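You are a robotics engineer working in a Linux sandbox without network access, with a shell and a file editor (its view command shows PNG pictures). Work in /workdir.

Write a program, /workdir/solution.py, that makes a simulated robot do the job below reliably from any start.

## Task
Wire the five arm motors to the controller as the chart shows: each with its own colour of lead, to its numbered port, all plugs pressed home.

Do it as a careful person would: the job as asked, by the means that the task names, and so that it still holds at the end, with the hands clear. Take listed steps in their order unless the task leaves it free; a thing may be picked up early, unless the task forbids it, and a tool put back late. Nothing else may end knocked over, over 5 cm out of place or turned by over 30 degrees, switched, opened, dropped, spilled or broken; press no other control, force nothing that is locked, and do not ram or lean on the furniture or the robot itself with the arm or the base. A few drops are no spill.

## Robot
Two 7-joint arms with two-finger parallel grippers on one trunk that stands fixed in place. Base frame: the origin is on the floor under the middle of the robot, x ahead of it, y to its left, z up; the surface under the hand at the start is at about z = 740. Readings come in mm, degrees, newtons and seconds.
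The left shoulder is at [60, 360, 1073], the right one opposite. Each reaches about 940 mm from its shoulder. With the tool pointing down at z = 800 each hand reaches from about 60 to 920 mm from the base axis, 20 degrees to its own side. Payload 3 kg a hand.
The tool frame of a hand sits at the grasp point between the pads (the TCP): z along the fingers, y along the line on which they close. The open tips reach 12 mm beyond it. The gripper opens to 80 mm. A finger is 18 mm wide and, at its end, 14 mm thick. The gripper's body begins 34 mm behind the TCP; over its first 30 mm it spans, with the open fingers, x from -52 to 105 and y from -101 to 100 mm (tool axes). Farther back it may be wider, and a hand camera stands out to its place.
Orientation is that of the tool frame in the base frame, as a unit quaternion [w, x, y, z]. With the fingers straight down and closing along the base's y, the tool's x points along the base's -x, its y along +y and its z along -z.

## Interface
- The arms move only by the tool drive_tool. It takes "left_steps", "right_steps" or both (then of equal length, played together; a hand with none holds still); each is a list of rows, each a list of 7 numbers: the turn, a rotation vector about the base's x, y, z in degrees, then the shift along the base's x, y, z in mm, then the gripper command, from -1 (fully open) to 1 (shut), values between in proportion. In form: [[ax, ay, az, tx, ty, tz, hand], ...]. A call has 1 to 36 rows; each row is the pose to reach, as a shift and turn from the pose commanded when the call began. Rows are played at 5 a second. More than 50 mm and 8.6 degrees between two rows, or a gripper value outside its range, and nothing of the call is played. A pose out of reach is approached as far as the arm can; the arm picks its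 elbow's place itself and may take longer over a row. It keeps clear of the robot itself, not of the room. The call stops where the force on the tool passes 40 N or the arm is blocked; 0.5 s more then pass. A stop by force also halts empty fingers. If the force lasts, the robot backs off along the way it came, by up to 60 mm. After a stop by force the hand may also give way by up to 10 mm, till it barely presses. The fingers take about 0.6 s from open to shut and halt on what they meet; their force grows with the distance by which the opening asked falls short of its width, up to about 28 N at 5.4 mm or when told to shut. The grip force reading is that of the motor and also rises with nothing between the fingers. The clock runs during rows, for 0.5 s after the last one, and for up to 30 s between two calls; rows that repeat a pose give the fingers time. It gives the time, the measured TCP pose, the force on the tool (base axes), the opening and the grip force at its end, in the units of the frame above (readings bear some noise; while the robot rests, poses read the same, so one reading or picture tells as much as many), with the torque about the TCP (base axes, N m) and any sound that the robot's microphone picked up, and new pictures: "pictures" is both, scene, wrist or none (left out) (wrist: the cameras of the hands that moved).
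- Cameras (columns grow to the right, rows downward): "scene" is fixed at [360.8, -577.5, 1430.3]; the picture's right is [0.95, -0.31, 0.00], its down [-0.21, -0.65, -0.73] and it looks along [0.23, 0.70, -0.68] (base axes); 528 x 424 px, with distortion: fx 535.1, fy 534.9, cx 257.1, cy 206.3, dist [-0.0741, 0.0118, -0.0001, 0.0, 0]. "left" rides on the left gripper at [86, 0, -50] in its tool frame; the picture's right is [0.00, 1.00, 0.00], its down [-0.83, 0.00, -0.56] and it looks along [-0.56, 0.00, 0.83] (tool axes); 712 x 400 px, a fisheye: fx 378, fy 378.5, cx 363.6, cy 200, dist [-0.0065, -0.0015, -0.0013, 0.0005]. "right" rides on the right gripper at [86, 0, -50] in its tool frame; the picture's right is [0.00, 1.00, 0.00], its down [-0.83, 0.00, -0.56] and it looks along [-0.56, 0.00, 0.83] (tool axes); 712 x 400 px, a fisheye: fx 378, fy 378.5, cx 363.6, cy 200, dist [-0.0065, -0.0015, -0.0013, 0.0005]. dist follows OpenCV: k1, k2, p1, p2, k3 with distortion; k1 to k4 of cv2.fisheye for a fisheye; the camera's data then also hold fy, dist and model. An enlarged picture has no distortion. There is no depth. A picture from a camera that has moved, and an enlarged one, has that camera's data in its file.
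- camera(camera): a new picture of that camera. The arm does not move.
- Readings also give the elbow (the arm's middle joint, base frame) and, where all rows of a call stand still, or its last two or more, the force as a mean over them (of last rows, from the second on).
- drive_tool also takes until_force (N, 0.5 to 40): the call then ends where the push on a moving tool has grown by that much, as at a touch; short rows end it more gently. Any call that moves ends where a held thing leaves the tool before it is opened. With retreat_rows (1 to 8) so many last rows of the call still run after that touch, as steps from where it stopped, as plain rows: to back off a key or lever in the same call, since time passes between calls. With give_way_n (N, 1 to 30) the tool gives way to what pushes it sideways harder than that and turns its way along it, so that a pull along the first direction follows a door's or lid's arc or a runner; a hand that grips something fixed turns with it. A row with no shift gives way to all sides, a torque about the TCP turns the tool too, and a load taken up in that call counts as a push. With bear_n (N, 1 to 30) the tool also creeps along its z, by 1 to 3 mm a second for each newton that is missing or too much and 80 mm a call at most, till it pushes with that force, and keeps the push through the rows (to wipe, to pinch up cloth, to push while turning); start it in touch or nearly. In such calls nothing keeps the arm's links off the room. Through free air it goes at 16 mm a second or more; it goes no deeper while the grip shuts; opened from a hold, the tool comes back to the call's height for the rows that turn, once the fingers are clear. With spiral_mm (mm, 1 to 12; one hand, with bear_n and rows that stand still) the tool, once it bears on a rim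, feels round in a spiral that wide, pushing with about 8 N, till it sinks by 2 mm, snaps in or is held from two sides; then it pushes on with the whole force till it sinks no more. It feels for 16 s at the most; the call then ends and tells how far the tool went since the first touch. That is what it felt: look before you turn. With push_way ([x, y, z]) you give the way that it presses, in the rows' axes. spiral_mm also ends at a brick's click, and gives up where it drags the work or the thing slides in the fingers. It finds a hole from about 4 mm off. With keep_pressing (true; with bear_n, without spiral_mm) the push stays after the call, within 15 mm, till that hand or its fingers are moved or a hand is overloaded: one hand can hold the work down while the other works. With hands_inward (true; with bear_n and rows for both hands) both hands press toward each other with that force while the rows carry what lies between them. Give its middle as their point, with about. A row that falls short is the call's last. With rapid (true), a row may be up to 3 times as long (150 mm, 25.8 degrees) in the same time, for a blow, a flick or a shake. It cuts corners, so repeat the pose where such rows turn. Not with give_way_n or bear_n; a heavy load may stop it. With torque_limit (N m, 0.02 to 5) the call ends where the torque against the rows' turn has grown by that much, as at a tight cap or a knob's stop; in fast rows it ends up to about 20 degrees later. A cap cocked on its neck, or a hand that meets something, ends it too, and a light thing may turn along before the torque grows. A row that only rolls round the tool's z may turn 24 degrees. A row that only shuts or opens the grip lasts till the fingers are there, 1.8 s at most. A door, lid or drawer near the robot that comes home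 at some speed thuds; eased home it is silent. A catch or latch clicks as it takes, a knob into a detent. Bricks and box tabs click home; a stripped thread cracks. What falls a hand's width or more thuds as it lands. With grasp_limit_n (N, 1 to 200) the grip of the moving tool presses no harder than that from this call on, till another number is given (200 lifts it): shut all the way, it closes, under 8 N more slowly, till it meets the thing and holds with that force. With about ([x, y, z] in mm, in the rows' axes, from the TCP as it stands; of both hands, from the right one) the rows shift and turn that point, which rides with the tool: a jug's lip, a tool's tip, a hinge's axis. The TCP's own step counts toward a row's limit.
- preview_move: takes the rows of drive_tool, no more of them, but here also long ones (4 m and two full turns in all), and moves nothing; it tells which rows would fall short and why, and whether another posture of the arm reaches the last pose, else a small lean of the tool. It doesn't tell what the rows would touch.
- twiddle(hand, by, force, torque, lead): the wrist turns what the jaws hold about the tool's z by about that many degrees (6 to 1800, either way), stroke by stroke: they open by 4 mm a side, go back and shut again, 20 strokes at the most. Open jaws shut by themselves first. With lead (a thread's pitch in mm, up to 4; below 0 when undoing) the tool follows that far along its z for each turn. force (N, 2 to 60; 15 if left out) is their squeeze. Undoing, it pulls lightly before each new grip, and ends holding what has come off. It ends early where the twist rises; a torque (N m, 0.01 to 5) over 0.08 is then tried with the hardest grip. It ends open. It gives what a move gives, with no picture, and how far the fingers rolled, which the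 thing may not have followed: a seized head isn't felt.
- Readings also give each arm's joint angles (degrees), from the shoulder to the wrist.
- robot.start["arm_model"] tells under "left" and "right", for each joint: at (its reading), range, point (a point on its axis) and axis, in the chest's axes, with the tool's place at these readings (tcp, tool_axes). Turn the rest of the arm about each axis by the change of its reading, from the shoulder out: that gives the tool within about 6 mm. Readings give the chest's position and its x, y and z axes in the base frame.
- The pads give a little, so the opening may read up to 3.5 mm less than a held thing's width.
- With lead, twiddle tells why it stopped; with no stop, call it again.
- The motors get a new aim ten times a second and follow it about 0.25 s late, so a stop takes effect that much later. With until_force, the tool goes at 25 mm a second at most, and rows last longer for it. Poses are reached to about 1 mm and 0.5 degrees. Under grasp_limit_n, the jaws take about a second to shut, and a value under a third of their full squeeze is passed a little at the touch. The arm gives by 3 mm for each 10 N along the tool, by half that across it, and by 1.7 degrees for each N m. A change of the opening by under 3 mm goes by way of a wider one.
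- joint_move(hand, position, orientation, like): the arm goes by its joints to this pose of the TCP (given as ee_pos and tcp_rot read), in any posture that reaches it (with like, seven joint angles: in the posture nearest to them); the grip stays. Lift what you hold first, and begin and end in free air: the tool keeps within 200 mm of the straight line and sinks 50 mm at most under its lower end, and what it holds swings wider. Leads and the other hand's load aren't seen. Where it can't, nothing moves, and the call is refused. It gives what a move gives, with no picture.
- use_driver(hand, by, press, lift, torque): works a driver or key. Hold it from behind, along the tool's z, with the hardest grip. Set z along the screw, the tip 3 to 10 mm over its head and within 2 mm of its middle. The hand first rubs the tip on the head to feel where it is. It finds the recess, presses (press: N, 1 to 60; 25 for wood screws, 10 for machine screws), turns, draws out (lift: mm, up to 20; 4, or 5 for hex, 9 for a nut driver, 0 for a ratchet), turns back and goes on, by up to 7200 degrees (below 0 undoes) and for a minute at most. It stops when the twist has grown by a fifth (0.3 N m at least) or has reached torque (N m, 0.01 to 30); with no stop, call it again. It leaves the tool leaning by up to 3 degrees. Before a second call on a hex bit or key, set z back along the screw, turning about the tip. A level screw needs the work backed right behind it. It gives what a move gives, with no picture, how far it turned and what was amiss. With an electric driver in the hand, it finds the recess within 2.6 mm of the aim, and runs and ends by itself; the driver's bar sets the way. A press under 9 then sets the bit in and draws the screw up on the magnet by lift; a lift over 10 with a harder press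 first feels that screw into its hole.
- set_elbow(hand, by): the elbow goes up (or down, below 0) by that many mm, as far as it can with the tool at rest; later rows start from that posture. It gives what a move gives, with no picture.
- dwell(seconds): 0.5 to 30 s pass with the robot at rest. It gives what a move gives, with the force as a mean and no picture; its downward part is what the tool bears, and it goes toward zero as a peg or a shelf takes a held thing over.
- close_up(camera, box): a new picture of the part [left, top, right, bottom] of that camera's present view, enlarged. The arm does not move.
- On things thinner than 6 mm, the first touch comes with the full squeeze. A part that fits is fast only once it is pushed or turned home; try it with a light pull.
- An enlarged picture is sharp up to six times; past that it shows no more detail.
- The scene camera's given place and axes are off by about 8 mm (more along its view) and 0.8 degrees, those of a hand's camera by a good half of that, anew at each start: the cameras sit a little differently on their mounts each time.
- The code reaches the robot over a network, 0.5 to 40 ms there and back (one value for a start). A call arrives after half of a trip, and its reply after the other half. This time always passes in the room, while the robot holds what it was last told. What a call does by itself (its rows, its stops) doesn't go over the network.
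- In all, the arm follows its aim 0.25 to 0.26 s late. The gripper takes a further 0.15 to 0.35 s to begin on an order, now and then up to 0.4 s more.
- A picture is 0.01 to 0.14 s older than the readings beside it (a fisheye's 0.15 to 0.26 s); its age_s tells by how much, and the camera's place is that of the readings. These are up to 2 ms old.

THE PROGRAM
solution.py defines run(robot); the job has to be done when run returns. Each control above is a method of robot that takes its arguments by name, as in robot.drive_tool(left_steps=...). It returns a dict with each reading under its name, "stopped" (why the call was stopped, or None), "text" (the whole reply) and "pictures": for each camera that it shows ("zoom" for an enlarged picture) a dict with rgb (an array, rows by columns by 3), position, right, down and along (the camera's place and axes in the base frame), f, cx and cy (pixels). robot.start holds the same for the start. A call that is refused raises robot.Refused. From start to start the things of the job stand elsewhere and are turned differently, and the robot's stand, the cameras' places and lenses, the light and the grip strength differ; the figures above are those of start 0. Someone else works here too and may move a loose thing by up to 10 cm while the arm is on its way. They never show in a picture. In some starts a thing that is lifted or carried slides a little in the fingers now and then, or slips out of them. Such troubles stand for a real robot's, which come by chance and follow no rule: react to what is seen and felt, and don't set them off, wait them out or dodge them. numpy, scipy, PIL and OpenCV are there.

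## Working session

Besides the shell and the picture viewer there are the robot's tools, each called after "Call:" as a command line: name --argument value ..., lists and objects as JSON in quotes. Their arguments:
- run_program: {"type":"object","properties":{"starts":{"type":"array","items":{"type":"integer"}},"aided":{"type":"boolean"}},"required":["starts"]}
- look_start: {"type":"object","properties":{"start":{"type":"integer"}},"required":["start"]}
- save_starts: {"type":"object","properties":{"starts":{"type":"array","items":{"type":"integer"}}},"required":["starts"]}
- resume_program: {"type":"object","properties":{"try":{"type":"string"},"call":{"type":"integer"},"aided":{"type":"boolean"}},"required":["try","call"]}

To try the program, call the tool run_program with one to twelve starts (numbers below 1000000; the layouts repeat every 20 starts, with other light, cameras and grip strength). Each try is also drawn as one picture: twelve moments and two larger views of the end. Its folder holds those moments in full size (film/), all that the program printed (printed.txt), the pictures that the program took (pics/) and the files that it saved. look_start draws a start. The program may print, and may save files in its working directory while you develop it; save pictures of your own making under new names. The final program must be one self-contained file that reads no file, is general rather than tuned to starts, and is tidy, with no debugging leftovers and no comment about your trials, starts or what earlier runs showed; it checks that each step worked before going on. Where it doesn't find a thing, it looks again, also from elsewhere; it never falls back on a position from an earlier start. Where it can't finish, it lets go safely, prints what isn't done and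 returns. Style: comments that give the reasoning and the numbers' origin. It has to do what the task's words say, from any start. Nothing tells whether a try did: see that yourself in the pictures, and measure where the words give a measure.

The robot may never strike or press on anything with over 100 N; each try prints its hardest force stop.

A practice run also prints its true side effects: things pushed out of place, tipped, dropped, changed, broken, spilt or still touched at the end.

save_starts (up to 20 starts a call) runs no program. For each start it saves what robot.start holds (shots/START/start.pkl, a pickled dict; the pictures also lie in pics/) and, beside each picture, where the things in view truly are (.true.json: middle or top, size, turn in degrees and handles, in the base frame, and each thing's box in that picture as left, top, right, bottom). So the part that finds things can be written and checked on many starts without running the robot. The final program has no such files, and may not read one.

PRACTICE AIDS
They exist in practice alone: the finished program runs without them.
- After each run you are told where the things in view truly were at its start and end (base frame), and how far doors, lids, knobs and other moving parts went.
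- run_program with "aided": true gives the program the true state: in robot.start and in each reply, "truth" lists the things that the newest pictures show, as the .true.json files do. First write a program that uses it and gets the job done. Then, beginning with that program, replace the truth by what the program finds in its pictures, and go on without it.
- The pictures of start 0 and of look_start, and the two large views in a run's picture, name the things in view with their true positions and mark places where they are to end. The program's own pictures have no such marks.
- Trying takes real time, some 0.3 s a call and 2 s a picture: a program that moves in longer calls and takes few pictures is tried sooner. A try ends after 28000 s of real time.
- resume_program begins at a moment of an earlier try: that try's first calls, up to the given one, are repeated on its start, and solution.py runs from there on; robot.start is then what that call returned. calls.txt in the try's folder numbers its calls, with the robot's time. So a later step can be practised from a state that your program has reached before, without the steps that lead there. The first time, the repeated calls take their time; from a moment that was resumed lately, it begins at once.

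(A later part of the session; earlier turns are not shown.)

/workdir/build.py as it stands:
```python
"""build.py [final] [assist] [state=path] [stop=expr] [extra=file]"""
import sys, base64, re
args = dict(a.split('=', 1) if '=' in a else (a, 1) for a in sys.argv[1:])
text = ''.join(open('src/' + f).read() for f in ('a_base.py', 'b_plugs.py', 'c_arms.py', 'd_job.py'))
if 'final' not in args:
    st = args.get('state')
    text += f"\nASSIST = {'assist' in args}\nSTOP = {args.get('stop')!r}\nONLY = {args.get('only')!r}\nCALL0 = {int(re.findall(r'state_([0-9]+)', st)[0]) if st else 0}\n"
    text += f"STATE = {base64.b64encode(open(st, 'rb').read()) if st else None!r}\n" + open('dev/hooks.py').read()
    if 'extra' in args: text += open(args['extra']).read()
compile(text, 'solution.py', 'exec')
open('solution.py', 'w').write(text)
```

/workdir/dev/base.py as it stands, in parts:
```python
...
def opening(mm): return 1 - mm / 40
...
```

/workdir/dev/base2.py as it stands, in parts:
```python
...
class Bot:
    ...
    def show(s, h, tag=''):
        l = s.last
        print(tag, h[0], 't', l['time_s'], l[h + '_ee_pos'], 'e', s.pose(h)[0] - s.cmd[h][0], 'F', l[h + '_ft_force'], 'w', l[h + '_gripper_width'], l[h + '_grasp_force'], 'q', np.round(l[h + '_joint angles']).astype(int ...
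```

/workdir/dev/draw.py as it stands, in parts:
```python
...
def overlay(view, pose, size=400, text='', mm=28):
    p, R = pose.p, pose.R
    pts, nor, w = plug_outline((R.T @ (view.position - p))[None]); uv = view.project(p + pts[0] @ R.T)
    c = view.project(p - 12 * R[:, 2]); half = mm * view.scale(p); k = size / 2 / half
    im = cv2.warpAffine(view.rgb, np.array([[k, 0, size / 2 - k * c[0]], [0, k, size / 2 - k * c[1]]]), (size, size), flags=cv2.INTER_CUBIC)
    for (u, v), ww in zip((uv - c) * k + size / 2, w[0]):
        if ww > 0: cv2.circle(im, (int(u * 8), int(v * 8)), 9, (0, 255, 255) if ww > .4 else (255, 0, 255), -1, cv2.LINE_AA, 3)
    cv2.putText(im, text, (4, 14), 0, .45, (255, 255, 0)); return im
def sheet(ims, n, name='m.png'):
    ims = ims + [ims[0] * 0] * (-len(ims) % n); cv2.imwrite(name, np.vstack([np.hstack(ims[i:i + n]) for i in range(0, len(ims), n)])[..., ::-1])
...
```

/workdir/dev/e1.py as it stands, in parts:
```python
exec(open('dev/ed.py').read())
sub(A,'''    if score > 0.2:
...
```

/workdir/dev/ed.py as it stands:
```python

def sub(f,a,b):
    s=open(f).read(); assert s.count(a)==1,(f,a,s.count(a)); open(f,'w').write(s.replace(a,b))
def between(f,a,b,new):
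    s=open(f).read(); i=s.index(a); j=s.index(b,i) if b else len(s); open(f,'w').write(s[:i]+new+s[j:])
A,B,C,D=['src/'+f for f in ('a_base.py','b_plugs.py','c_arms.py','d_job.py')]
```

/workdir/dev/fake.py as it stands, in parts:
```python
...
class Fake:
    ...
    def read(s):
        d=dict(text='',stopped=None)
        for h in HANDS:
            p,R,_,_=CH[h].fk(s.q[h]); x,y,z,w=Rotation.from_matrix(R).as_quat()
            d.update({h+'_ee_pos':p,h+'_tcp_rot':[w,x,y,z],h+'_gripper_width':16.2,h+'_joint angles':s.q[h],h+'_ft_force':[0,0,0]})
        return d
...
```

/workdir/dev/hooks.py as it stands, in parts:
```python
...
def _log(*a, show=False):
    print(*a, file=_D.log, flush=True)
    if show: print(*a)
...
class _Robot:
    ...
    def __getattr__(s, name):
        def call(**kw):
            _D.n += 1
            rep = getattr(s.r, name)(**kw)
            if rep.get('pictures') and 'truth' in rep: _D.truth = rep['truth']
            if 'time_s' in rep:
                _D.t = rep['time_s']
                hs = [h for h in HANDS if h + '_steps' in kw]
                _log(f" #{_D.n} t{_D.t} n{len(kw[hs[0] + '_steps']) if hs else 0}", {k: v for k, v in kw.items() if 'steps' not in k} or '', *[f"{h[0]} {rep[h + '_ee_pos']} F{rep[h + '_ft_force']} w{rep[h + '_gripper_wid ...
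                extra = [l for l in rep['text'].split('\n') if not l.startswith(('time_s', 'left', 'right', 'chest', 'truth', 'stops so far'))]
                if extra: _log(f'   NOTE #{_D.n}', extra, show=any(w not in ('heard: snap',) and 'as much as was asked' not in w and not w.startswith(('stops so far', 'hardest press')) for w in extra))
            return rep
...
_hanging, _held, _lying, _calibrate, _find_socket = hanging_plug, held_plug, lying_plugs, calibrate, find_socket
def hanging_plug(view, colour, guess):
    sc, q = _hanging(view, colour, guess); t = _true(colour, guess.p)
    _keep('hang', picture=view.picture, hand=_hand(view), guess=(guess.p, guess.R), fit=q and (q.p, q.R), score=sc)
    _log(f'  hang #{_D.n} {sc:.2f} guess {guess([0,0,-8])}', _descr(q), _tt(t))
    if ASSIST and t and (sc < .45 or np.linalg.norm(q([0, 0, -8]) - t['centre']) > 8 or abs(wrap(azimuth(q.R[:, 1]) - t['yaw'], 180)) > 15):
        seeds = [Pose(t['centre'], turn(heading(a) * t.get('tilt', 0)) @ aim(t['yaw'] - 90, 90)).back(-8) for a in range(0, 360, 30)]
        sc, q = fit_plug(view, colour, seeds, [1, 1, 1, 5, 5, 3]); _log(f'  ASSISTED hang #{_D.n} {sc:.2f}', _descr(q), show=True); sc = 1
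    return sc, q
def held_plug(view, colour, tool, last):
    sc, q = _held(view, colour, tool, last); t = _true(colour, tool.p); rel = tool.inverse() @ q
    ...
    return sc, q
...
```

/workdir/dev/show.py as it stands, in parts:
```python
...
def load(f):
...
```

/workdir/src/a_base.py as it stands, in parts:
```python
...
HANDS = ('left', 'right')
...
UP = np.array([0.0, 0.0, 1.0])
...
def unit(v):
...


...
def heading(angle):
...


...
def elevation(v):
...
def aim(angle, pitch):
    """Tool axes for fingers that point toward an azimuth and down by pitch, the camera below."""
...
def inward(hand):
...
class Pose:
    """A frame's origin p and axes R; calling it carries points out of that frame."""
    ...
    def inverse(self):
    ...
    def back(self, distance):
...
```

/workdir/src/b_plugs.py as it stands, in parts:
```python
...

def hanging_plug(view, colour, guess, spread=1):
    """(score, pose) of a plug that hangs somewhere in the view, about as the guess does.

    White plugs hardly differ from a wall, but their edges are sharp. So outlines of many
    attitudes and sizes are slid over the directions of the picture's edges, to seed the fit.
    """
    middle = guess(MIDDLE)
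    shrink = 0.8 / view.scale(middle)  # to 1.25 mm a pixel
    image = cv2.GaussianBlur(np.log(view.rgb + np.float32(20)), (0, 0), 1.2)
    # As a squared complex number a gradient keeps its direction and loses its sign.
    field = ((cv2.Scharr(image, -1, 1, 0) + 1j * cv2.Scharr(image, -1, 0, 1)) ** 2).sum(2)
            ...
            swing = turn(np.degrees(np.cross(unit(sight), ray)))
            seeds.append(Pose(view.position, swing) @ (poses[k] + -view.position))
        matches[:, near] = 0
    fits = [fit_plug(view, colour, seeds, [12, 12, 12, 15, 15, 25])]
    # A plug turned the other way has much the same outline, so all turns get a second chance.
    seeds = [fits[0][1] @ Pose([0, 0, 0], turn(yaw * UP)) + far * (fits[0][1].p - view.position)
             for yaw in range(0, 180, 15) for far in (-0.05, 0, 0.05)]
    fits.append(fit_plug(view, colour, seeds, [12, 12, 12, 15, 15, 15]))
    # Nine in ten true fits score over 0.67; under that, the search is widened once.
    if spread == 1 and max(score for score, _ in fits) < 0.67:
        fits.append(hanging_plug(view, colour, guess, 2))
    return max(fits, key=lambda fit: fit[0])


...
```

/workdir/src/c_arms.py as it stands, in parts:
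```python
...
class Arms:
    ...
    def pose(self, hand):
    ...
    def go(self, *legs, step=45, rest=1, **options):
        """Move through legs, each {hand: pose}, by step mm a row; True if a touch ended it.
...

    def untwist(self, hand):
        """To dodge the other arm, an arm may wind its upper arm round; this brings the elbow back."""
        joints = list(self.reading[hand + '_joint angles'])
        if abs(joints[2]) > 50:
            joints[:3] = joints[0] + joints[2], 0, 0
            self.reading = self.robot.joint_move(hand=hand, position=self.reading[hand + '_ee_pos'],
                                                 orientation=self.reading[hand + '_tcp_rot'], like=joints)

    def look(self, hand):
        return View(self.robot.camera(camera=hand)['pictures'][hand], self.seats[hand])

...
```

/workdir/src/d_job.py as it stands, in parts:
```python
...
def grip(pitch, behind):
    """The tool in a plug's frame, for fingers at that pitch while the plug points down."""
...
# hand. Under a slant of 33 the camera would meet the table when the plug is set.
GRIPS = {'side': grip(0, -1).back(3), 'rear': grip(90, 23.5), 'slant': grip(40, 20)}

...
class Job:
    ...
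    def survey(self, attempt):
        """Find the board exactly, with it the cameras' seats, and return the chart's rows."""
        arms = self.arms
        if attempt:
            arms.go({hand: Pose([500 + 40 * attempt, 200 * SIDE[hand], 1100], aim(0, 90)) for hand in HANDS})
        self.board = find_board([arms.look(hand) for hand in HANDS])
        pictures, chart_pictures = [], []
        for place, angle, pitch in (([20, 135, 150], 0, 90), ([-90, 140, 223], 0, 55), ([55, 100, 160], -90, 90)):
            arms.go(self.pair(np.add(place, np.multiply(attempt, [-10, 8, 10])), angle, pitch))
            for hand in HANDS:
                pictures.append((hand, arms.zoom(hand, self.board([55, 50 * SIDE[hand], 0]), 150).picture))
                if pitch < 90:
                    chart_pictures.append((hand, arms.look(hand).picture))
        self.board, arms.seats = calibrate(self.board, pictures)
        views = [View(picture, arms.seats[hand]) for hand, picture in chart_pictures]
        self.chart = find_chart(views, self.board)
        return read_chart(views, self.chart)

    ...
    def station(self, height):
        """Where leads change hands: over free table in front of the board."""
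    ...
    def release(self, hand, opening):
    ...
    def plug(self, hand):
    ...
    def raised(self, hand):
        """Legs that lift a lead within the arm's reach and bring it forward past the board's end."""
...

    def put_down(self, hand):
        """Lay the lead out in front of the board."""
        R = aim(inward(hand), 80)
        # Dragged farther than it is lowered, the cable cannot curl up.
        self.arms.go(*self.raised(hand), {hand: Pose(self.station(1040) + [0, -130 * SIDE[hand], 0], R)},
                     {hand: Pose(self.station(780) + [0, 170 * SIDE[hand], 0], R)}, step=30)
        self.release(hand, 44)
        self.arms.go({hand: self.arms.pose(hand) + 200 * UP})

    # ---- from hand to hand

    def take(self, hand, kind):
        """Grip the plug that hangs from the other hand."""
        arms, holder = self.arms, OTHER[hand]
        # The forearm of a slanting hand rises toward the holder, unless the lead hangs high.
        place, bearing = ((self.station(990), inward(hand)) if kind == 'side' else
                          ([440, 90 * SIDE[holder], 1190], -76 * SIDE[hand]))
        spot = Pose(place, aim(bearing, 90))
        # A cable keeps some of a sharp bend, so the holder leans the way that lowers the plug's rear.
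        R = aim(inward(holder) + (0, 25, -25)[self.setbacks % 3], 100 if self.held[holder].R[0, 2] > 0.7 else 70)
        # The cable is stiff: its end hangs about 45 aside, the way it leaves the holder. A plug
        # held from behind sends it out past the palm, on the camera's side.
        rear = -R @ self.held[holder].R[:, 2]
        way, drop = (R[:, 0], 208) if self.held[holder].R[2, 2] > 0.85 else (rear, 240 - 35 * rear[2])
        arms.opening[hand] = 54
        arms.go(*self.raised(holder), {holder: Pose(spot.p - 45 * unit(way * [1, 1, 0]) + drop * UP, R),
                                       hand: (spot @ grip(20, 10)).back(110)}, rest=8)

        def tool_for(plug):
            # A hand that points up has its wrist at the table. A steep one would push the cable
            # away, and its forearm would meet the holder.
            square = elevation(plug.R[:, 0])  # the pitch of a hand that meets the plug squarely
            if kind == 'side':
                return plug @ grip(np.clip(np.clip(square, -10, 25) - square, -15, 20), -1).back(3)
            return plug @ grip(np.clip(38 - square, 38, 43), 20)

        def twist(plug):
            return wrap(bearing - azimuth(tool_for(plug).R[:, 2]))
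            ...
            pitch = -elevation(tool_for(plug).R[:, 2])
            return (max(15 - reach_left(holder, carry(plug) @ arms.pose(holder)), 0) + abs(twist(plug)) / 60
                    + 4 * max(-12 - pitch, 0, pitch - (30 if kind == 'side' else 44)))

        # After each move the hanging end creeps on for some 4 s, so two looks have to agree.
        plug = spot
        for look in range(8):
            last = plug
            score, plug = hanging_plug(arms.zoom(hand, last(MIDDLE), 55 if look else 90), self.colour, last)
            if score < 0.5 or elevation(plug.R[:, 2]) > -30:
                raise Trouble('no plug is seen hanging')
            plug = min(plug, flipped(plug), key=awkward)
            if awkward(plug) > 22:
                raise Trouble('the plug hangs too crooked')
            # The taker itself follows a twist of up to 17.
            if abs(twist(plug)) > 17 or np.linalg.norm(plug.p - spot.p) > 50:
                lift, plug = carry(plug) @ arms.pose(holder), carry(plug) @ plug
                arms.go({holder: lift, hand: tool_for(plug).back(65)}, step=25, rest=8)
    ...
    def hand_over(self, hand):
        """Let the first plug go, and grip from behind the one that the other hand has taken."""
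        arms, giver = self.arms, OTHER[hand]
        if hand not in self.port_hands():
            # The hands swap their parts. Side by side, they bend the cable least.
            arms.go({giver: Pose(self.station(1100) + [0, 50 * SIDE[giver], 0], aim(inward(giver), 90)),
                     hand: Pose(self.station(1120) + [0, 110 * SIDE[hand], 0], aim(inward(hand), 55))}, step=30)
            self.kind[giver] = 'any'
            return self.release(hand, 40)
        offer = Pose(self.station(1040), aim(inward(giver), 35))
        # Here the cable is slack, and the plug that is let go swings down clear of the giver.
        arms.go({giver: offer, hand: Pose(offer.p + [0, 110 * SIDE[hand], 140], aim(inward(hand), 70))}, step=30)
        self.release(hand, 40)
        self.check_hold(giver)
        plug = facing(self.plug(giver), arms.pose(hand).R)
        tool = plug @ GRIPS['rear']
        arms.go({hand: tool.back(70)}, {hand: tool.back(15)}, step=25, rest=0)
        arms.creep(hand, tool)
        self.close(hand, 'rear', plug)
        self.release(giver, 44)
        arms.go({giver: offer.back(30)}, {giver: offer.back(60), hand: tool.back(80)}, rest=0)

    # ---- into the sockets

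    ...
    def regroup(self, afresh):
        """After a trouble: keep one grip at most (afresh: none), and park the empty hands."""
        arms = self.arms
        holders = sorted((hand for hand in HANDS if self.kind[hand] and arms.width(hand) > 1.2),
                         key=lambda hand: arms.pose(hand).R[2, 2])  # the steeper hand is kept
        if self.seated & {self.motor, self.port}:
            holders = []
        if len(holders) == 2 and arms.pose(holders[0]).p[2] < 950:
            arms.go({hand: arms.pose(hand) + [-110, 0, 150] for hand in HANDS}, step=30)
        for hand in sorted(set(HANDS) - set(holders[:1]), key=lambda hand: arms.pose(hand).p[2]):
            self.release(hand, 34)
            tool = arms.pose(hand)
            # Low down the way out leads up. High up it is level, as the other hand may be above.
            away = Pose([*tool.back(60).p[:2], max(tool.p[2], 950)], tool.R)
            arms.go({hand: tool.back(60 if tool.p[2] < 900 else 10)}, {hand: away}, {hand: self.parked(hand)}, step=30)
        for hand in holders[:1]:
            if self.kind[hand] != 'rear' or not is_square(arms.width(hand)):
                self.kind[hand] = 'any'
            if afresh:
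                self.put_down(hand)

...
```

View /workdir/m.png

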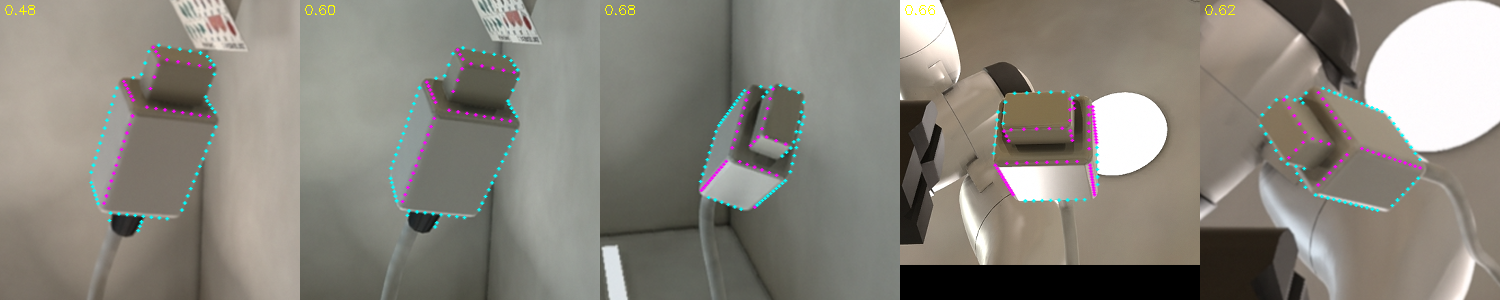

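```bash
cd /workdir && cat > /tmp/p.py <<'EOF'
exec(open('dev/ed.py').read())
sub(B,'''    # Nine in ten true fits score over 0.67; under that, the search is widened once.
    if spread == 1 and max(score for score, _ in fits) < 0.67:''','''    # Few true fits score under 0.62; then the search is widened once.
    if spread == 1 and max(score for score, _ in fits) < 0.62:''')
between(C,'    def untwist','    def look','''    def untwist(self):
        """Left to itself an upper arm winds round, and the elbow may swing out toward a wall."""
        for hand in HANDS:
            joints = list(self.reading[hand + '_joint angles'])
            if abs(joints[2] - 15) > 25:
                joints[0], joints[2] = joints[0] + joints[2] - 15, 15
                self.reading = self.robot.joint_move(hand=hand, position=self.reading[hand + '_ee_pos'],
                                                     orientation=self.reading[hand + '_tcp_rot'], like=joints)

''')
sub(D,'''        for hand in HANDS:
            arms.untwist(hand)
''','''        arms.untwist()
''')
between(D,'    def put_down','    # ---- from hand to hand','''    def trail(self, hand, R):
        """Where the lead's free end hangs, from a hand with these axes.

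        The cable is stiff, so its end hangs aside, the way it leaves the hand. A plug held from
        behind sends it out past the palm, on the camera's side.
        """
        if self.held[hand].R[2, 2] > 0.85:
            return 35 * unit(R[:, 0] * [1, 1, 0]) - 208 * UP
        rear = -R @ self.held[hand].R[:, 2]
        return 62 * unit(rear * [1, 1, 0]) - (253 - 35 * rear[2]) * UP

    def put_down(self, hand):
        """Lay the lead out in front of the board."""
        R = aim(inward(hand), 80)
        # Dragged farther than it is lowered, the cable cannot curl up. Dragged away from the
        # side where it leaves, it cannot wind round a finger.
        way = np.sign(self.trail(hand, R)[1]) * heading(90)
        low = Pose(self.station(780) - 130 * way, R)
        self.arms.go(*self.raised(hand), {hand: Pose(self.station(1040) + 170 * way, R)}, {hand: low}, step=30)
        self.release(hand, 50)
        self.arms.go({hand: low + 40 * (UP - way)}, {hand: low + 200 * UP})

''')
between(D,'        # The cable is stiff: its end hangs about 45','        def tool_for','''        arms.opening[hand] = 54
        arms.untwist_high(holder)
        arms.go(*self.raised(holder), {holder: Pose(spot.p - self.trail(holder, R), R),
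                                       hand: (spot @ grip(20, 10)).back(140)}, rest=8)

'''.replace("        arms.untwist_high(holder)\n",""))
sub(D,'''            return plug @ grip(np.clip(38 - square, 38, 43), 20)''','''            return plug @ grip(np.clip(max(min(38 - square, 43), -10 - square), 38, 57), 20)''')
sub(D,"55 if look else 90)","55 if look else 100)")
sub(D,"elevation(plug.R[:, 2]) > -30","elevation(plug.R[:, 2]) > -12")
sub(D,'''            self.kind[giver] = 'any'
            return self.release(hand, 40)
''','''            self.kind[giver] = 'any'
            self.release(hand, 40)
            return arms.untwist()
''')
sub(D,'''{giver: offer.back(60), hand: tool.back(80)}, rest=0)
''','''{giver: offer.back(60), hand: tool.back(80)}, rest=0)
        arms.untwist()
''')
sub(D,'''        for hand in holders[:1]:
''','''        if all(arms.pose(hand).p[2] > 950 for hand in HANDS):
            arms.untwist()
        for hand in holders[:1]:
''')
sub('dev/hooks.py','''def hanging_plug(view, colour, guess):
    sc''','''def hanging_plug(view, colour, guess, spread=1):
    if spread > 1: _log('  wide'); return _hanging(view, colour, guess, spread)
    sc''')
sub('dev/hooks.py','''hs = [h for h in HANDS if h + '_steps' in kw]''','''hs = [h for h in HANDS if h + '_steps' in kw or kw.get('hand') == h]''')
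sub('dev/hooks.py','''n{len(kw[hs[0] + '_steps']) if hs else 0}", {k: v for k, v in kw.items() if 'steps' not in k} or '',''','''n{len(kw.get(hs[0] + '_steps', '')) if hs else 0}", name if name != 'drive_tool' else {k: v for k, v in kw.items() if 'steps' not in k} or '',''')
sub('dev/hooks.py','''q{np.round(rep[h + '_joint angles']).astype(int)}"''','''q{np.round(rep[h + '_joint angles']).astype(int)} e{rep[h + '_elbow'][1]:.0f}"''')
EOF
python3 /tmp/p.py; python3 build.py only=white
cat > /tmp/h.py <<'EOF'
exec(open('dev/show.py').read().split("if __name__")[0])
for f in sorted(glob.glob('runs/02[0-3]*/*_held_*.pkl')):
    d=load(f); last=Pose(*d['last']); s,q=held_plug(d['view'],d['colour'],d['tool'],last)
    T=[t for t in d['truth'] if t['name']==d['colour']+' plug']; t=min(T,key=lambda t:np.linalg.norm(d['tool'].p-t['centre']))
    e=q([0,0,-8])-t['centre']; dt=np.degrees(np.arccos(-q.R[2,2]))-t.get('tilt',0)
    if np.linalg.norm(e)>1.6 or abs(dt)>4 or s<.6: print(f[5:],d['kind'][d['hand']],f"{d['score']:.2f}->{s:.2f}",e,f'{dt:.0f}')
EOF
python3 /tmp/h.py
```

```text
020_start20/032_held_yellow.pkl side 0.57->0.58 [-0.2  1.4 -1.2] 0
020_start20/048_held_yellow.pkl rear 0.53->0.52 [ 0.5  0.8 -0.6] -2
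020_start20/050_held_yellow.pkl rear 0.72->0.72 [ 1.1 -0.1 -1.2] -2
020_start20/056_held_yellow.pkl slant 0.69->0.69 [-1.5 -0.2 -0.9] -1
020_start20/101_held_green.pkl rear 0.46->0.47 [-0.4 -2.8 -0.9] -3
021_start21/035_held_yellow.pkl side 0.78->0.78 [0.2 1.3 0.4] -4
021_start21/050_held_yellow.pkl rear 0.51->0.51 [ 1.3  2.3 -1.7] -3
021_start21/052_held_yellow.pkl rear 0.75->0.75 [ 1.6 -0.4 -1.7] -1
021_start21/098_held_green.pkl slant 0.74->0.74 [0.4 0.  0. ] 5
021_start21/099_held_green.pkl rear 0.57->0.57 [ 2.  -1.5 -0.5] -3
021_start21/101_held_green.pkl rear 0.78->0.78 [ 2.1  0.5 -1.3] -2
021_start21/161_held_white.pkl rear 0.43->0.43 [-0.8 -0.6  0. ] -1
021_start21/163_held_white.pkl rear 0.44->0.44 [ 1.4  0.2 -0.5] -0
021_start21/169_held_white.pkl slant 0.77->0.77 [ 0.9 -0.  -0.9] 4
022_start23/034_held_yellow.pkl side 0.78->0.78 [-0.3 -2.   0.3] 0
022_start23/050_held_yellow.pkl rear 0.55->0.55 [ 2.7  1.1 -1.1] -3
022_start23/052_held_yellow.pkl rear 0.79->0.79 [ 1.4 -0.2 -1.3] -2
022_start23/106_held_green.pkl rear 0.54->0.54 [2.7 0.5 1.2] -0
022_start23/114_held_green.pkl slant 0.82->0.82 [ 0.4 -0.5 -0.2] 4
022_start26/054_held_yellow.pkl rear 0.58->0.58 [ 2.6  1.4 -1. ] -2
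022_start26/056_held_yellow.pkl rear 0.75->0.75 [ 1.8  0.5 -1.5] -3
022_start26/062_held_yellow.pkl slant 0.75->0.75 [2.1 0.7 0.6] -0
022_start26/109_held_green.pkl rear 0.59->0.59 [-2.1 -0.4 -0.2] -3
022_start26/111_held_green.pkl rear 0.44->0.44 [ 1.8 -0.1 -1. ] -1
023_start22/032_held_white.pkl side 0.90->0.89 [-0.   2.1  0.2] 0
023_start22/046_held_white.pkl slant 0.70->0.70 [ 0.5  0.4 -0.2] 5
023_start22/047_held_white.pkl rear 0.50->0.48 [3.  1.1 1.1] 1
023_start22/049_held_white.pkl rear 0.43->0.43 [-3.2  0.4  2.6] -0
023_start23/102_held_white.pkl rear 0.54->0.54 [ 0.5 -0.5 -0.6] 2
023_start26/048_held_white.pkl side 0.58->0.68 [-0.4  5.3 -0.3] -3
023_start26/061_held_white.pkl slant 0.70->0.70 [ 0.2 -0.   0.6] 5
023_start26/062_held_white.pkl rear 0.51->0.51 [ 0.9 -0.1 -0.9] 1
023_start28/051_held_white.pkl side 0.57->0.80 [-0.5  1.9  1.6] -13
023_start28/073_held_white.pkl rear 0.57->0.57 [5.3 0.4 1.3] -1
```

```bash
cd /workdir && cat > /tmp/h2.py <<'EOF'
exec(open('dev/show.py').read().split("if __name__")[0])
ims=[]
for f in sys.argv[1:]:
    d=load(f); last=Pose(*d['last']); s,q=held_plug(d['view'],d['colour'],d['tool'],last)
    T=[t for t in d['truth'] if t['name']==d['colour']+' plug']; t=min(T,key=lambda t:np.linalg.norm(d['tool'].p-t['centre']))
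    rel=d['tool'].inverse()@q
    print(f[5:],f'{s:.2f}','last',last([0,0,-8]),'fit',rel([0,0,-8]),'true',d['tool'].inverse()(t['centre']),'tilt',np.degrees(np.arccos(-q.R[2,2])).round(),t['tilt'])
    ims.append(overlay(d['view'],q,350,f'{s:.2f}'))
sheet(ims,4)
EOF
python3 /tmp/h2.py runs/023_start23/046_held_white.pkl runs/023_start23/087_held_white.pkl runs/023_start26/048_held_white.pkl runs/023_start26/077_held_white.pkl runs/023_start28/051_held_white.pkl runs/023_start28/084_held_white.pkl runs/023_start22/032_held_white.pkl runs/022_start23/034_held_yellow.pkl
```

```text
023_start23/046_held_white.pkl 0.81 last [-8.3  0.   2.1] fit [-8.9  0.1  1.7] true [-8.5 -0.1  0.5] tilt 35.0 35
023_start23/087_held_white.pkl 0.81 last [-9.6  0.   2.1] fit [-8.2 -0.   0.3] true [-7.6 -0.1 -0.6] tilt 33.0 33
023_start26/048_held_white.pkl 0.68 last [-9.   0.   2.2] fit [-5.3  0.  -2.2] true [-8.6  0.4  1.9] tilt 32.0 35
023_start26/077_held_white.pkl 0.85 last [-9.8  0.   3. ] fit [-9.1  0.2  4. ] true [-8.7  0.3  3.3] tilt 35.0 35
023_start28/051_held_white.pkl 0.80 last [-9.   0.   2.9] fit [-7.9 -0.1 -1. ] true [-7.6  0.3  1.5] tilt 23.0 36
023_start28/084_held_white.pkl 0.79 last [-8.9  0.   1.9] fit [-9.5 -0.2  3.6] true [-8.5 -0.4  2.3] tilt 32.0 32
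023_start22/032_held_white.pkl 0.89 last [-8.8  0.   3.3] fit [-9.  -0.2  3.5] true [-7.6 -0.2  1.9] tilt 35.0 35
022_start23/034_held_yellow.pkl 0.78 last [-9.1  0.   2.9] fit [-7.7  0.   0.3] true [-6.3  0.3 -1.1] tilt 37.0 37
```

View /workdir/m.png

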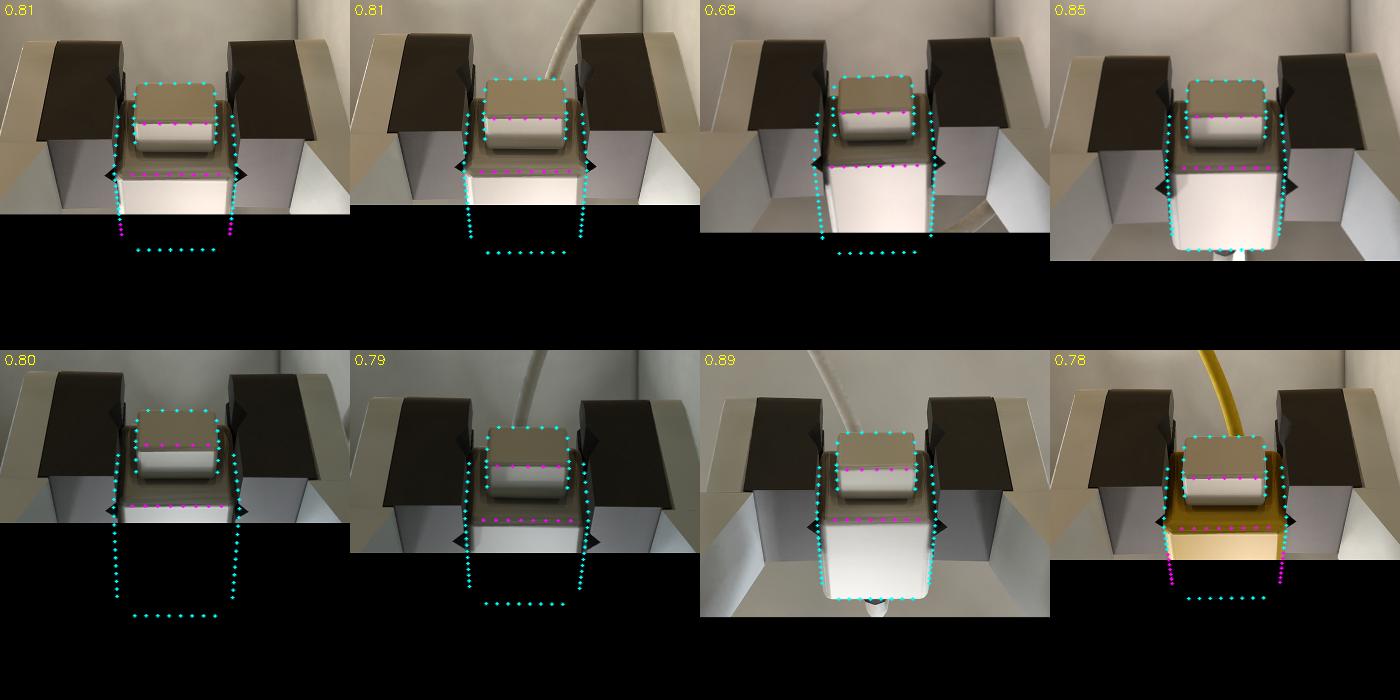

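```bash
cd /workdir && cat > /tmp/h.py <<'EOF'
exec(open('dev/show.py').read().split("if __name__")[0])
_fit=fit_plug; E={}
for f in sorted(glob.glob('runs/0[12]*/*_held_*.pkl')):
    d=load(f)
    if 'kind' not in d or not isinstance(d.get('last'),tuple): continue
    last=Pose(*d['last']); R={}
    def fit_plug(view,colour,seeds,slack,shows):
        R['stay']=_fit(view,colour,[d['tool']@last],slack,shows); R['tight']=_fit(view,colour,[d['tool']@last],[2,1,2,2,6,2],shows); R['all']=_fit(view,colour,seeds,slack,shows); return R['all']
    held_plug(d['view'],d['colour'],d['tool'],last); R['last']=(0,d['tool']@last)
    T=[t for t in d['truth'] if t['name']==d['colour']+' plug']
    if not T: continue
    t=min(T,key=lambda t:np.linalg.norm(d['tool'].p-t['centre']))
    R['rule']=R['tight'] if R['tight'][0]>R['all'][0]-.08 else R['all']
    R['rule2']=R['stay'] if R['stay'][0]>R['all'][0]-.08 else R['all']
    line=''
    for k,(s,q) in R.items():
        e=np.linalg.norm(q([0,0,-8])-t['centre']); dt=np.degrees(np.arccos(-q.R[2,2]))-t.get('tilt',0)
        E.setdefault((d['kind'][d['hand']],k),[]).append((e,abs(dt))); line+=f' {k} {s:.2f} {e:.1f} {dt:.0f};'
    if E[d['kind'][d['hand']],'rule'][-1][0]>2.5 or E[d['kind'][d['hand']],'rule'][-1][1]>6: print(f[5:],d['kind'][d['hand']],line)
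for k in sorted(E): e=np.array(E[k]); print(k,len(e),'mean %.2f %.1f  max %.1f %.0f'%(*e.mean(0),*e.max(0)))
EOF
python3 /tmp/h.py
```

```text
011_start0/033_held_white.pkl side  stay 0.20 3.6 -0; tight 0.18 3.4 -2; all 0.66 3.5 -3; last 0.00 3.1 -2; rule 0.66 3.5 -3; rule2 0.66 3.5 -3;
013_start0/044_held_white.pkl rear  stay 0.28 3.5 -1; tight 0.28 2.8 -1; all 0.44 6.4 15; last 0.00 2.6 -2; rule 0.44 6.4 15; rule2 0.44 6.4 15;
013_start0/051_held_white.pkl slant  stay 0.65 3.0 -0; tight 0.59 3.3 1; all 0.66 3.0 1; last 0.00 3.1 -2; rule 0.59 3.3 1; rule2 0.65 3.0 -0;
018_start20/039_held_yellow.pkl rear  stay 0.34 2.4 -4; tight 0.27 5.3 -5; all 0.49 9.7 19; last 0.00 6.0 -2; rule 0.49 9.7 19; rule2 0.49 9.7 19;
020_start20/047_held_yellow.pkl slant  stay 0.69 1.2 4; tight 0.64 2.6 1; all 0.71 1.2 4; last 0.00 4.1 -1; rule 0.64 2.6 1; rule2 0.69 1.2 4;
021_start21/099_held_green.pkl rear  stay 0.57 2.3 -2; tight 0.48 1.0 -1; all 0.57 2.5 -3; last 0.00 0.3 -0; rule 0.57 2.5 -3; rule2 0.57 2.3 -2;
021_start21/101_held_green.pkl rear  stay 0.78 2.5 -2; tight 0.78 2.5 -2; all 0.78 2.5 -2; last 0.00 2.6 -2; rule 0.78 2.5 -2; rule2 0.78 2.5 -2;
022_start23/106_held_green.pkl rear  stay 0.54 3.0 -0; tight 0.41 0.7 -1; all 0.54 3.0 -0; last 0.00 0.6 0; rule 0.54 3.0 -0; rule2 0.54 3.0 -0;
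022_start26/054_held_yellow.pkl rear  stay 0.56 2.6 -1; tight 0.48 0.9 -1; all 0.58 3.1 -2; last 0.00 1.0 1; rule 0.58 3.1 -2; rule2 0.56 2.6 -1;
022_start26/056_held_yellow.pkl rear  stay 0.75 2.4 -3; tight 0.73 2.8 -3; all 0.75 2.4 -3; last 0.00 2.9 -3; rule 0.73 2.8 -3; rule2 0.75 2.4 -3;
023_start26/048_held_white.pkl side  stay 0.53 2.0 5; tight 0.58 1.1 1; all 0.68 5.3 -3; last 0.00 0.6 -0; rule 0.68 5.3 -3; rule2 0.68 5.3 -3;
023_start28/073_held_white.pkl rear  stay 0.55 3.7 6; tight 0.47 6.7 20; all 0.57 5.4 -1; last 0.00 7.2 17; rule 0.57 5.4 -1; rule2 0.55 3.7 6;
('rear', 'all') 26 mean 2.71 2.9  max 9.7 19
('rear', 'last') 26 mean 2.54 3.7  max 7.2 17
('rear', 'rule') 26 mean 2.35 2.7  max 9.7 19
('rear', 'rule2') 26 mean 2.37 3.0  max 9.7 19
('rear', 'stay') 26 mean 2.35 2.7  max 5.4 19
('rear', 'tight') 26 mean 2.44 3.8  max 7.0 20
('side', 'all') 18 mean 1.53 1.6  max 5.3 13
('side', 'last') 18 mean 2.53 1.2  max 6.2 4
('side', 'rule') 18 mean 1.52 0.9  max 5.3 4
('side', 'rule2') 18 mean 1.54 0.9  max 5.3 4
('side', 'stay') 18 mean 2.01 1.2  max 5.9 7
('side', 'tight') 18 mean 2.26 1.1  max 5.9 5
('slant', 'all') 25 mean 1.17 2.6  max 3.0 5
('slant', 'last') 25 mean 1.92 2.6  max 4.5 6
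('slant', 'rule') 25 mean 1.22 2.5  max 3.3 5
('slant', 'rule2') 25 mean 1.09 2.7  max 3.0 5
('slant', 'stay') 25 mean 1.11 2.6  max 3.0 5
('slant', 'tight') 25 mean 1.32 2.0  max 3.3 5
```

```bash
cd /workdir && sed -i 's/grip(0, -1).back(3)/grip(0, -1).back(5.5)/; s/-15, 20), -1).back(3)/-15, 20), -1).back(5.5)/' src/d_job.py && grep -n "back(5.5)" src/d_job.py && python3 build.py only=white "stop=t>330"
```

```text
12:GRIPS = {'side': grip(0, -1).back(5.5), 'rear': grip(90, 23.5), 'slant': grip(40, 20)}
259:                return plug @ grip(np.clip(np.clip(square, -10, 25) - square, -15, 20), -1).back(5.5)
```

Call:
run_program --starts '[23,26,28,21]' --aided true

```text
start 23: the program ran to its end; ended at 172 s after 80 calls; force stops 0; side effects: none; picture: runs/024_start23/film.png
truly, at the start (base frame, mm): red motor lead middle [720.0, 259.0, 743.0]; red plug middle [676.0, 186.0, 746.0], turned -16.0 degrees; red plug middle [718.0, 174.0, 746.0], turned -16.0 degrees; yellow motor lead middle [749.0, -335.0, 743.0]; yellow plug middle [756.0, -251.0, 746.0], turned -20.0 degrees; yellow plug middle [798.0, -266.0, 746.0], turned -20.0 degrees; green motor lead middle [552.0, 262.0, 743.0]; green plug middle [540.0, 178.0, 746.0], turned 6.0 degrees; green plug middle [583.0, 183.0, 746.0], turned 6.0 degrees; blue motor lead middle [482.0, -284.0, 743.0]; blue plug middle [507.0, -203.0, 746.0], turned -32.0 degrees; blue plug middle [545.0, -227.0, 746.0], turned -32.0 degrees; white motor lead middle [884.0, 216.0, 743.0]; white plug middle [865.0, 133.0, 746.0], turned 3.0 degrees; white plug middle [909.0, 135.0, 746.0], turned 2.0 degrees
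truly, at the end (base frame, mm): red motor lead middle [713.0, 260.0, 743.0]; red plug middle [676.0, 186.0, 746.0], turned -14.0 degrees; red plug middle [717.0, 174.0, 746.0], turned -8.0 degrees; yellow motor lead middle [749.0, -335.0, 743.0]; yellow plug middle [756.0, -251.0, 746.0], turned -20.0 degrees; yellow plug middle [798.0, -266.0, 746.0], turned -20.0 degrees; green motor lead middle [552.0, 262.0, 743.0]; green plug middle [540.0, 178.0, 746.0], turned 6.0 degrees; green plug middle [583.0, 183.0, 746.0], turned 6.0 degrees; blue motor lead middle [482.0, -284.0, 743.0]; blue plug middle [507.0, -203.0, 746.0], turned -32.0 degrees; blue plug middle [545.0, -227.0, 746.0], turned -32.0 degrees; white motor lead middle [680.0, -112.0, 816.0]; white plug middle [740.0, -59.0, 798.0], turned -90.0 degrees; white plug middle [631.0, -184.0, 798.0], turned 90.0 degrees; rumpled club t-shirt middle [660.0, -571.0, 777.0]
  calibrated (array([631.2, -60.2, 789.9]), np.float64(0.11), {'left': array([ 0.1,  2.8,  6.3, -0.1, -0. ,  0.2]), 'right': array([-0.5, -3.8, -6.1, -0.4,  0.4, -0.1])}) from [630.7 -62.7 790. ] in 3.4s
  chart [ 866.8 -138.3  739.9] WAr2 SHy4 ELg1 WRb5 GRw3
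white lead: no plug is seen hanging
REGROUP #37 t73.8 white setbacks 1 afresh False {'left': None, 'right': 'any'} []
stopped by hook
END #80 t171.3 real 437s cpu 42s ['3', 'GRIPPER']

start 26: the program ran to its end; ended at 184 s after 88 calls; force stops 0; side effects: none; picture: runs/024_start26/film.png
truly, at the start (base frame, mm): red motor lead middle [626.0, 261.0, 744.0]; red plug middle [632.0, 182.0, 746.0], turned 24.0 degrees; red plug middle [671.0, 184.0, 746.0], turned 16.0 degrees; yellow motor lead middle [708.0, -384.0, 743.0]; yellow plug middle [654.0, -318.0, 746.0], turned 24.0 degrees; yellow plug middle [695.0, -300.0, 746.0], turned 24.0 degrees; green motor lead middle [574.0, 241.0, 745.0]; green plug middle [542.0, 158.0, 746.0], turned -8.0 degrees; green plug middle [586.0, 161.0, 746.0], turned -8.0 degrees; blue motor lead middle [595.0, -353.0, 743.0]; blue plug middle [560.0, -275.0, 746.0], turned 9.0 degrees; blue plug middle [604.0, -268.0, 746.0], turned 9.0 degrees; white motor lead middle [730.0, 288.0, 743.0]; white plug middle [710.0, 206.0, 746.0], turned 2.0 degrees; white plug middle [754.0, 207.0, 746.0], turned 2.0 degrees; wiring chart middle [908.0, -98.0, 873.0], turned -93.0 degrees
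truly, at the end (base frame, mm): red motor lead middle [625.0, 261.0, 744.0]; red plug middle [632.0, 182.0, 746.0], turned 24.0 degrees; red plug middle [670.0, 185.0, 746.0], turned 18.0 degrees; yellow motor lead middle [708.0, -384.0, 743.0]; yellow plug middle [654.0, -318.0, 746.0], turned 24.0 degrees; yellow plug middle [695.0, -300.0, 746.0], turned 24.0 degrees; green motor lead middle [573.0, 241.0, 745.0]; green plug middle [542.0, 158.0, 746.0], turned -8.0 degrees; green plug middle [586.0, 161.0, 746.0], turned -8.0 degrees; blue motor lead middle [595.0, -353.0, 743.0]; blue plug middle [560.0, -275.0, 746.0], turned 9.0 degrees; blue plug middle [604.0, -268.0, 746.0], turned 9.0 degrees; white motor lead middle [647.0, -131.0, 823.0]; white plug middle [690.0, -60.0, 798.0], turned -89.0 degrees; white plug middle [582.0, -184.0, 798.0], turned 90.0 degrees; rumpled club t-shirt middle [610.0, -571.0, 777.0]
  calibrated (array([581.3, -59.6, 790.2]), np.float64(0.03), {'left': array([-0.4,  3.5, -1.5, -0.1, -0. ,  0.6]), 'right': array([-0.2, -0.5, -2. , -0.9, -0.1,  0. ])}) from [577.3 -61.3 790. ] in 3.4s
  chart [815.8 -94.1 740.2] WAr2 SHy4 ELg1 WRb5 GRw3
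white lead: no plug is seen hanging
REGROUP #36 t72.3 white setbacks 1 afresh False {'left': None, 'right': 'any'} []
stopped by hook
END #88 t184.2 real 449s cpu 46s ['3', 'GRIPPER']

start 28: the program ran to its end; ended at 180 s after 90 calls; force stops 0; side effects: none; picture: runs/024_start28/film.png
truly, at the start (base frame, mm): red motor lead middle [723.0, 244.0, 743.0]; red plug middle [687.0, 168.0, 746.0], turned -10.0 degrees; red plug middle [730.0, 159.0, 746.0], turned -9.0 degrees; yellow motor lead middle [749.0, -359.0, 743.0]; yellow plug middle [725.0, -278.0, 746.0], turned 1.0 degrees; yellow plug middle [769.0, -277.0, 746.0], turned 1.0 degrees; green motor lead middle [506.0, 137.0, 743.0]; green plug middle [466.0, 62.0, 746.0], turned -13.0 degrees; green plug middle [509.0, 52.0, 746.0], turned -13.0 degrees; blue motor lead middle [561.0, -277.0, 743.0]; blue plug middle [518.0, -204.0, 746.0], turned 16.0 degrees; blue plug middle [560.0, -192.0, 746.0], turned 16.0 degrees; white motor lead middle [777.0, 272.0, 744.0]; white plug middle [788.0, 188.0, 746.0], turned 23.0 degrees; white plug middle [828.0, 205.0, 746.0], turned 21.0 degrees; rumpled club t-shirt middle [660.0, -571.0, 777.0]
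truly, at the end (base frame, mm): red motor lead middle [721.0, 245.0, 743.0]; red plug middle [687.0, 168.0, 746.0], turned -9.0 degrees; red plug middle [730.0, 159.0, 746.0], turned -8.0 degrees; yellow motor lead middle [749.0, -359.0, 743.0]; yellow plug middle [725.0, -278.0, 746.0], turned 1.0 degrees; yellow plug middle [769.0, -277.0, 746.0], turned 1.0 degrees; green motor lead middle [506.0, 137.0, 743.0]; green plug middle [466.0, 62.0, 746.0], turned -13.0 degrees; green plug middle [509.0, 52.0, 746.0], turned -13.0 degrees; blue motor lead middle [561.0, -277.0, 743.0]; blue plug middle [518.0, -204.0, 746.0], turned 16.0 degrees; blue plug middle [560.0, -192.0, 746.0], turned 16.0 degrees; white motor lead middle [696.0, -131.0, 821.0]; white plug middle [740.0, -60.0, 798.0], turned -90.0 degrees; white plug middle [632.0, -184.0, 798.0], turned 89.0 degrees; rumpled club t-shirt middle [660.0, -571.0, 777.0]
  calibrated (array([630.8, -59.3, 790. ]), np.float64(-0.17), {'left': array([-1.2,  0.4,  9. , -0.4,  0.4, -0.6]), 'right': array([ 4.3, -0.2, -1.6, -0.2,  0.2, -0.3])}) from [625.3 -69.3 790. ] in 3.6s
  chart [ 834.1 -124.2  740. ] WAr2 SHy4 ELg1 WRb5 GRw3
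white lead: no plug is seen hanging
REGROUP #39 t73.8 white setbacks 1 afresh False {'left': None, 'right': 'any'} []
stopped by hook
END #90 t180.0 real 434s cpu 44s ['3', 'GRIPPER']

start 21: the program ran to its end; ended at 184 s after 91 calls; force stops 0; side effects: none; picture: runs/024_start21/film.png
truly, at the start (base frame, mm): red motor lead middle [628.0, 295.0, 743.0]; red plug middle [640.0, 211.0, 746.0], turned 24.0 degrees; red plug middle [680.0, 229.0, 746.0], turned 24.0 degrees; yellow motor lead middle [640.0, -285.0, 743.0]; yellow plug middle [658.0, -202.0, 746.0], turned -28.0 degrees; yellow plug middle [697.0, -222.0, 746.0], turned -28.0 degrees; green motor lead middle [545.0, 248.0, 743.0]; green plug middle [483.0, 189.0, 746.0], turned -31.0 degrees; green plug middle [521.0, 167.0, 746.0], turned -31.0 degrees; blue motor lead middle [524.0, -267.0, 743.0]; blue plug middle [478.0, -196.0, 746.0], turned 19.0 degrees; blue plug middle [519.0, -182.0, 746.0], turned 19.0 degrees; white motor lead middle [764.0, 297.0, 743.0]; white plug middle [729.0, 219.0, 746.0], turned -9.0 degrees; white plug middle [772.0, 212.0, 746.0], turned -9.0 degrees; wiring chart middle [860.0, -145.0, 873.0], turned -96.0 degrees
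truly, at the end (base frame, mm): red motor lead middle [624.0, 294.0, 743.0]; red plug middle [640.0, 211.0, 746.0], turned 24.0 degrees; red plug middle [679.0, 230.0, 746.0], turned 29.0 degrees; yellow motor lead middle [640.0, -285.0, 743.0]; yellow plug middle [658.0, -202.0, 746.0], turned -28.0 degrees; yellow plug middle [697.0, -222.0, 746.0], turned -28.0 degrees; green motor lead middle [545.0, 248.0, 743.0]; green plug middle [483.0, 189.0, 746.0], turned -31.0 degrees; green plug middle [521.0, 167.0, 746.0], turned -31.0 degrees; blue motor lead middle [524.0, -267.0, 743.0]; blue plug middle [478.0, -196.0, 746.0], turned 19.0 degrees; blue plug middle [519.0, -182.0, 746.0], turned 19.0 degrees; white motor lead middle [643.0, -80.0, 821.0]; white plug middle [690.0, -10.0, 798.0], turned -90.0 degrees; white plug middle [581.0, -134.0, 798.0], turned 90.0 degrees; rumpled club t-shirt middle [610.0, -521.0, 777.0]
  calibrated (array([581.4, -10.2, 790. ]), np.float64(-0.02), {'left': array([ 0.2,  1.5,  2.7, -0.4,  0.1,  0.5]), 'right': array([ 1.7,  5.1, -7.1, -0.1, -0.3,  0.4])}) from [574.7 -16.  790. ] in 3.6s
  chart [ 770.3 -136.9  740. ] WAr2 SHy4 ELg1 WRb5 GRw3
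white lead: no plug is seen hanging
REGROUP #39 t75.6 white setbacks 1 afresh False {'left': None, 'right': 'any'} []
  home #90 white [690.4 -10.2 790. ] False
stopped by hook
END #91 t184.0 real 456s cpu 47s ['3', 'GRIPPER']
```

```bash
cd /workdir && sed -E 's/ F\[[^]]*\]//g; s/ +/ /g' runs/024_start23/log.txt | cut -c1-190 | sed -n '/STEP #2[0-9] t[5-9]/,$p' | head -90; grep -h "hang #3[0-9]" runs/024_start2[168]/log.txt | cut -c1-170; ls runs/024*/03[3-9]_hang*
```

```text
  hang #31 0.78 guess [458.1  -1.4 997.8] c [456.9  -1.3 997.7] yaw -3 tilt 7 | true [457.0, -1.0, 997.0] yaw -1 tilt 7
  hang #37 0.79 guess [451.4   0.  998. ] c [ 469.2  -56.3 1002.8] yaw -12 tilt 14 | true [434.0, -52.0, 1002.0] yaw -18 tilt 7
  hang #39 0.42 guess [449.5  -0.3 997.8] c [ 431.    42.2 1008.8] yaw -35 tilt 41 | true [400.0, 62.0, 992.0] yaw 0 tilt 17
  hang #34 0.71 guess [451.3   0.  998. ] c [ 465.   -71.8 1006.7] yaw -17 tilt 15 | true [422.0, -43.0, 1002.0] yaw -19 tilt 3
  hang #36 0.41 guess [449.3  -0.4 997.7] c [482.5  40.7 969.7] yaw 1 tilt 43 | true [394.0, 79.0, 990.0] yaw 11 tilt 20
  hang #31 0.76 guess [471.9  -5.2 997.5] c [470.8  -5.2 997.4] yaw 1 tilt 7 | true [472.0, -7.0, 997.0] yaw 1 tilt 7
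  hang #37 0.79 guess [480.   0. 998.] c [ 502.9  -56.9 1004.5] yaw -14 tilt 17 | true [464.0, -59.0, 1006.0] yaw -20 tilt 9
  hang #39 0.38 guess [477.7  -0.3 997.7] c [ 463.9   36.9 1009. ] yaw -23 tilt 37 | true [429.0, 69.0, 992.0] yaw 1 tilt 21
runs/024_start21/037_hang_white.pkl
runs/024_start21/039_hang_white.pkl
runs/024_start23/035_hang_white.pkl
runs/024_start23/037_hang_white.pkl
runs/024_start26/034_hang_white.pkl
runs/024_start26/036_hang_white.pkl
runs/024_start28/037_hang_white.pkl
runs/024_start28/039_hang_white.pkl
```

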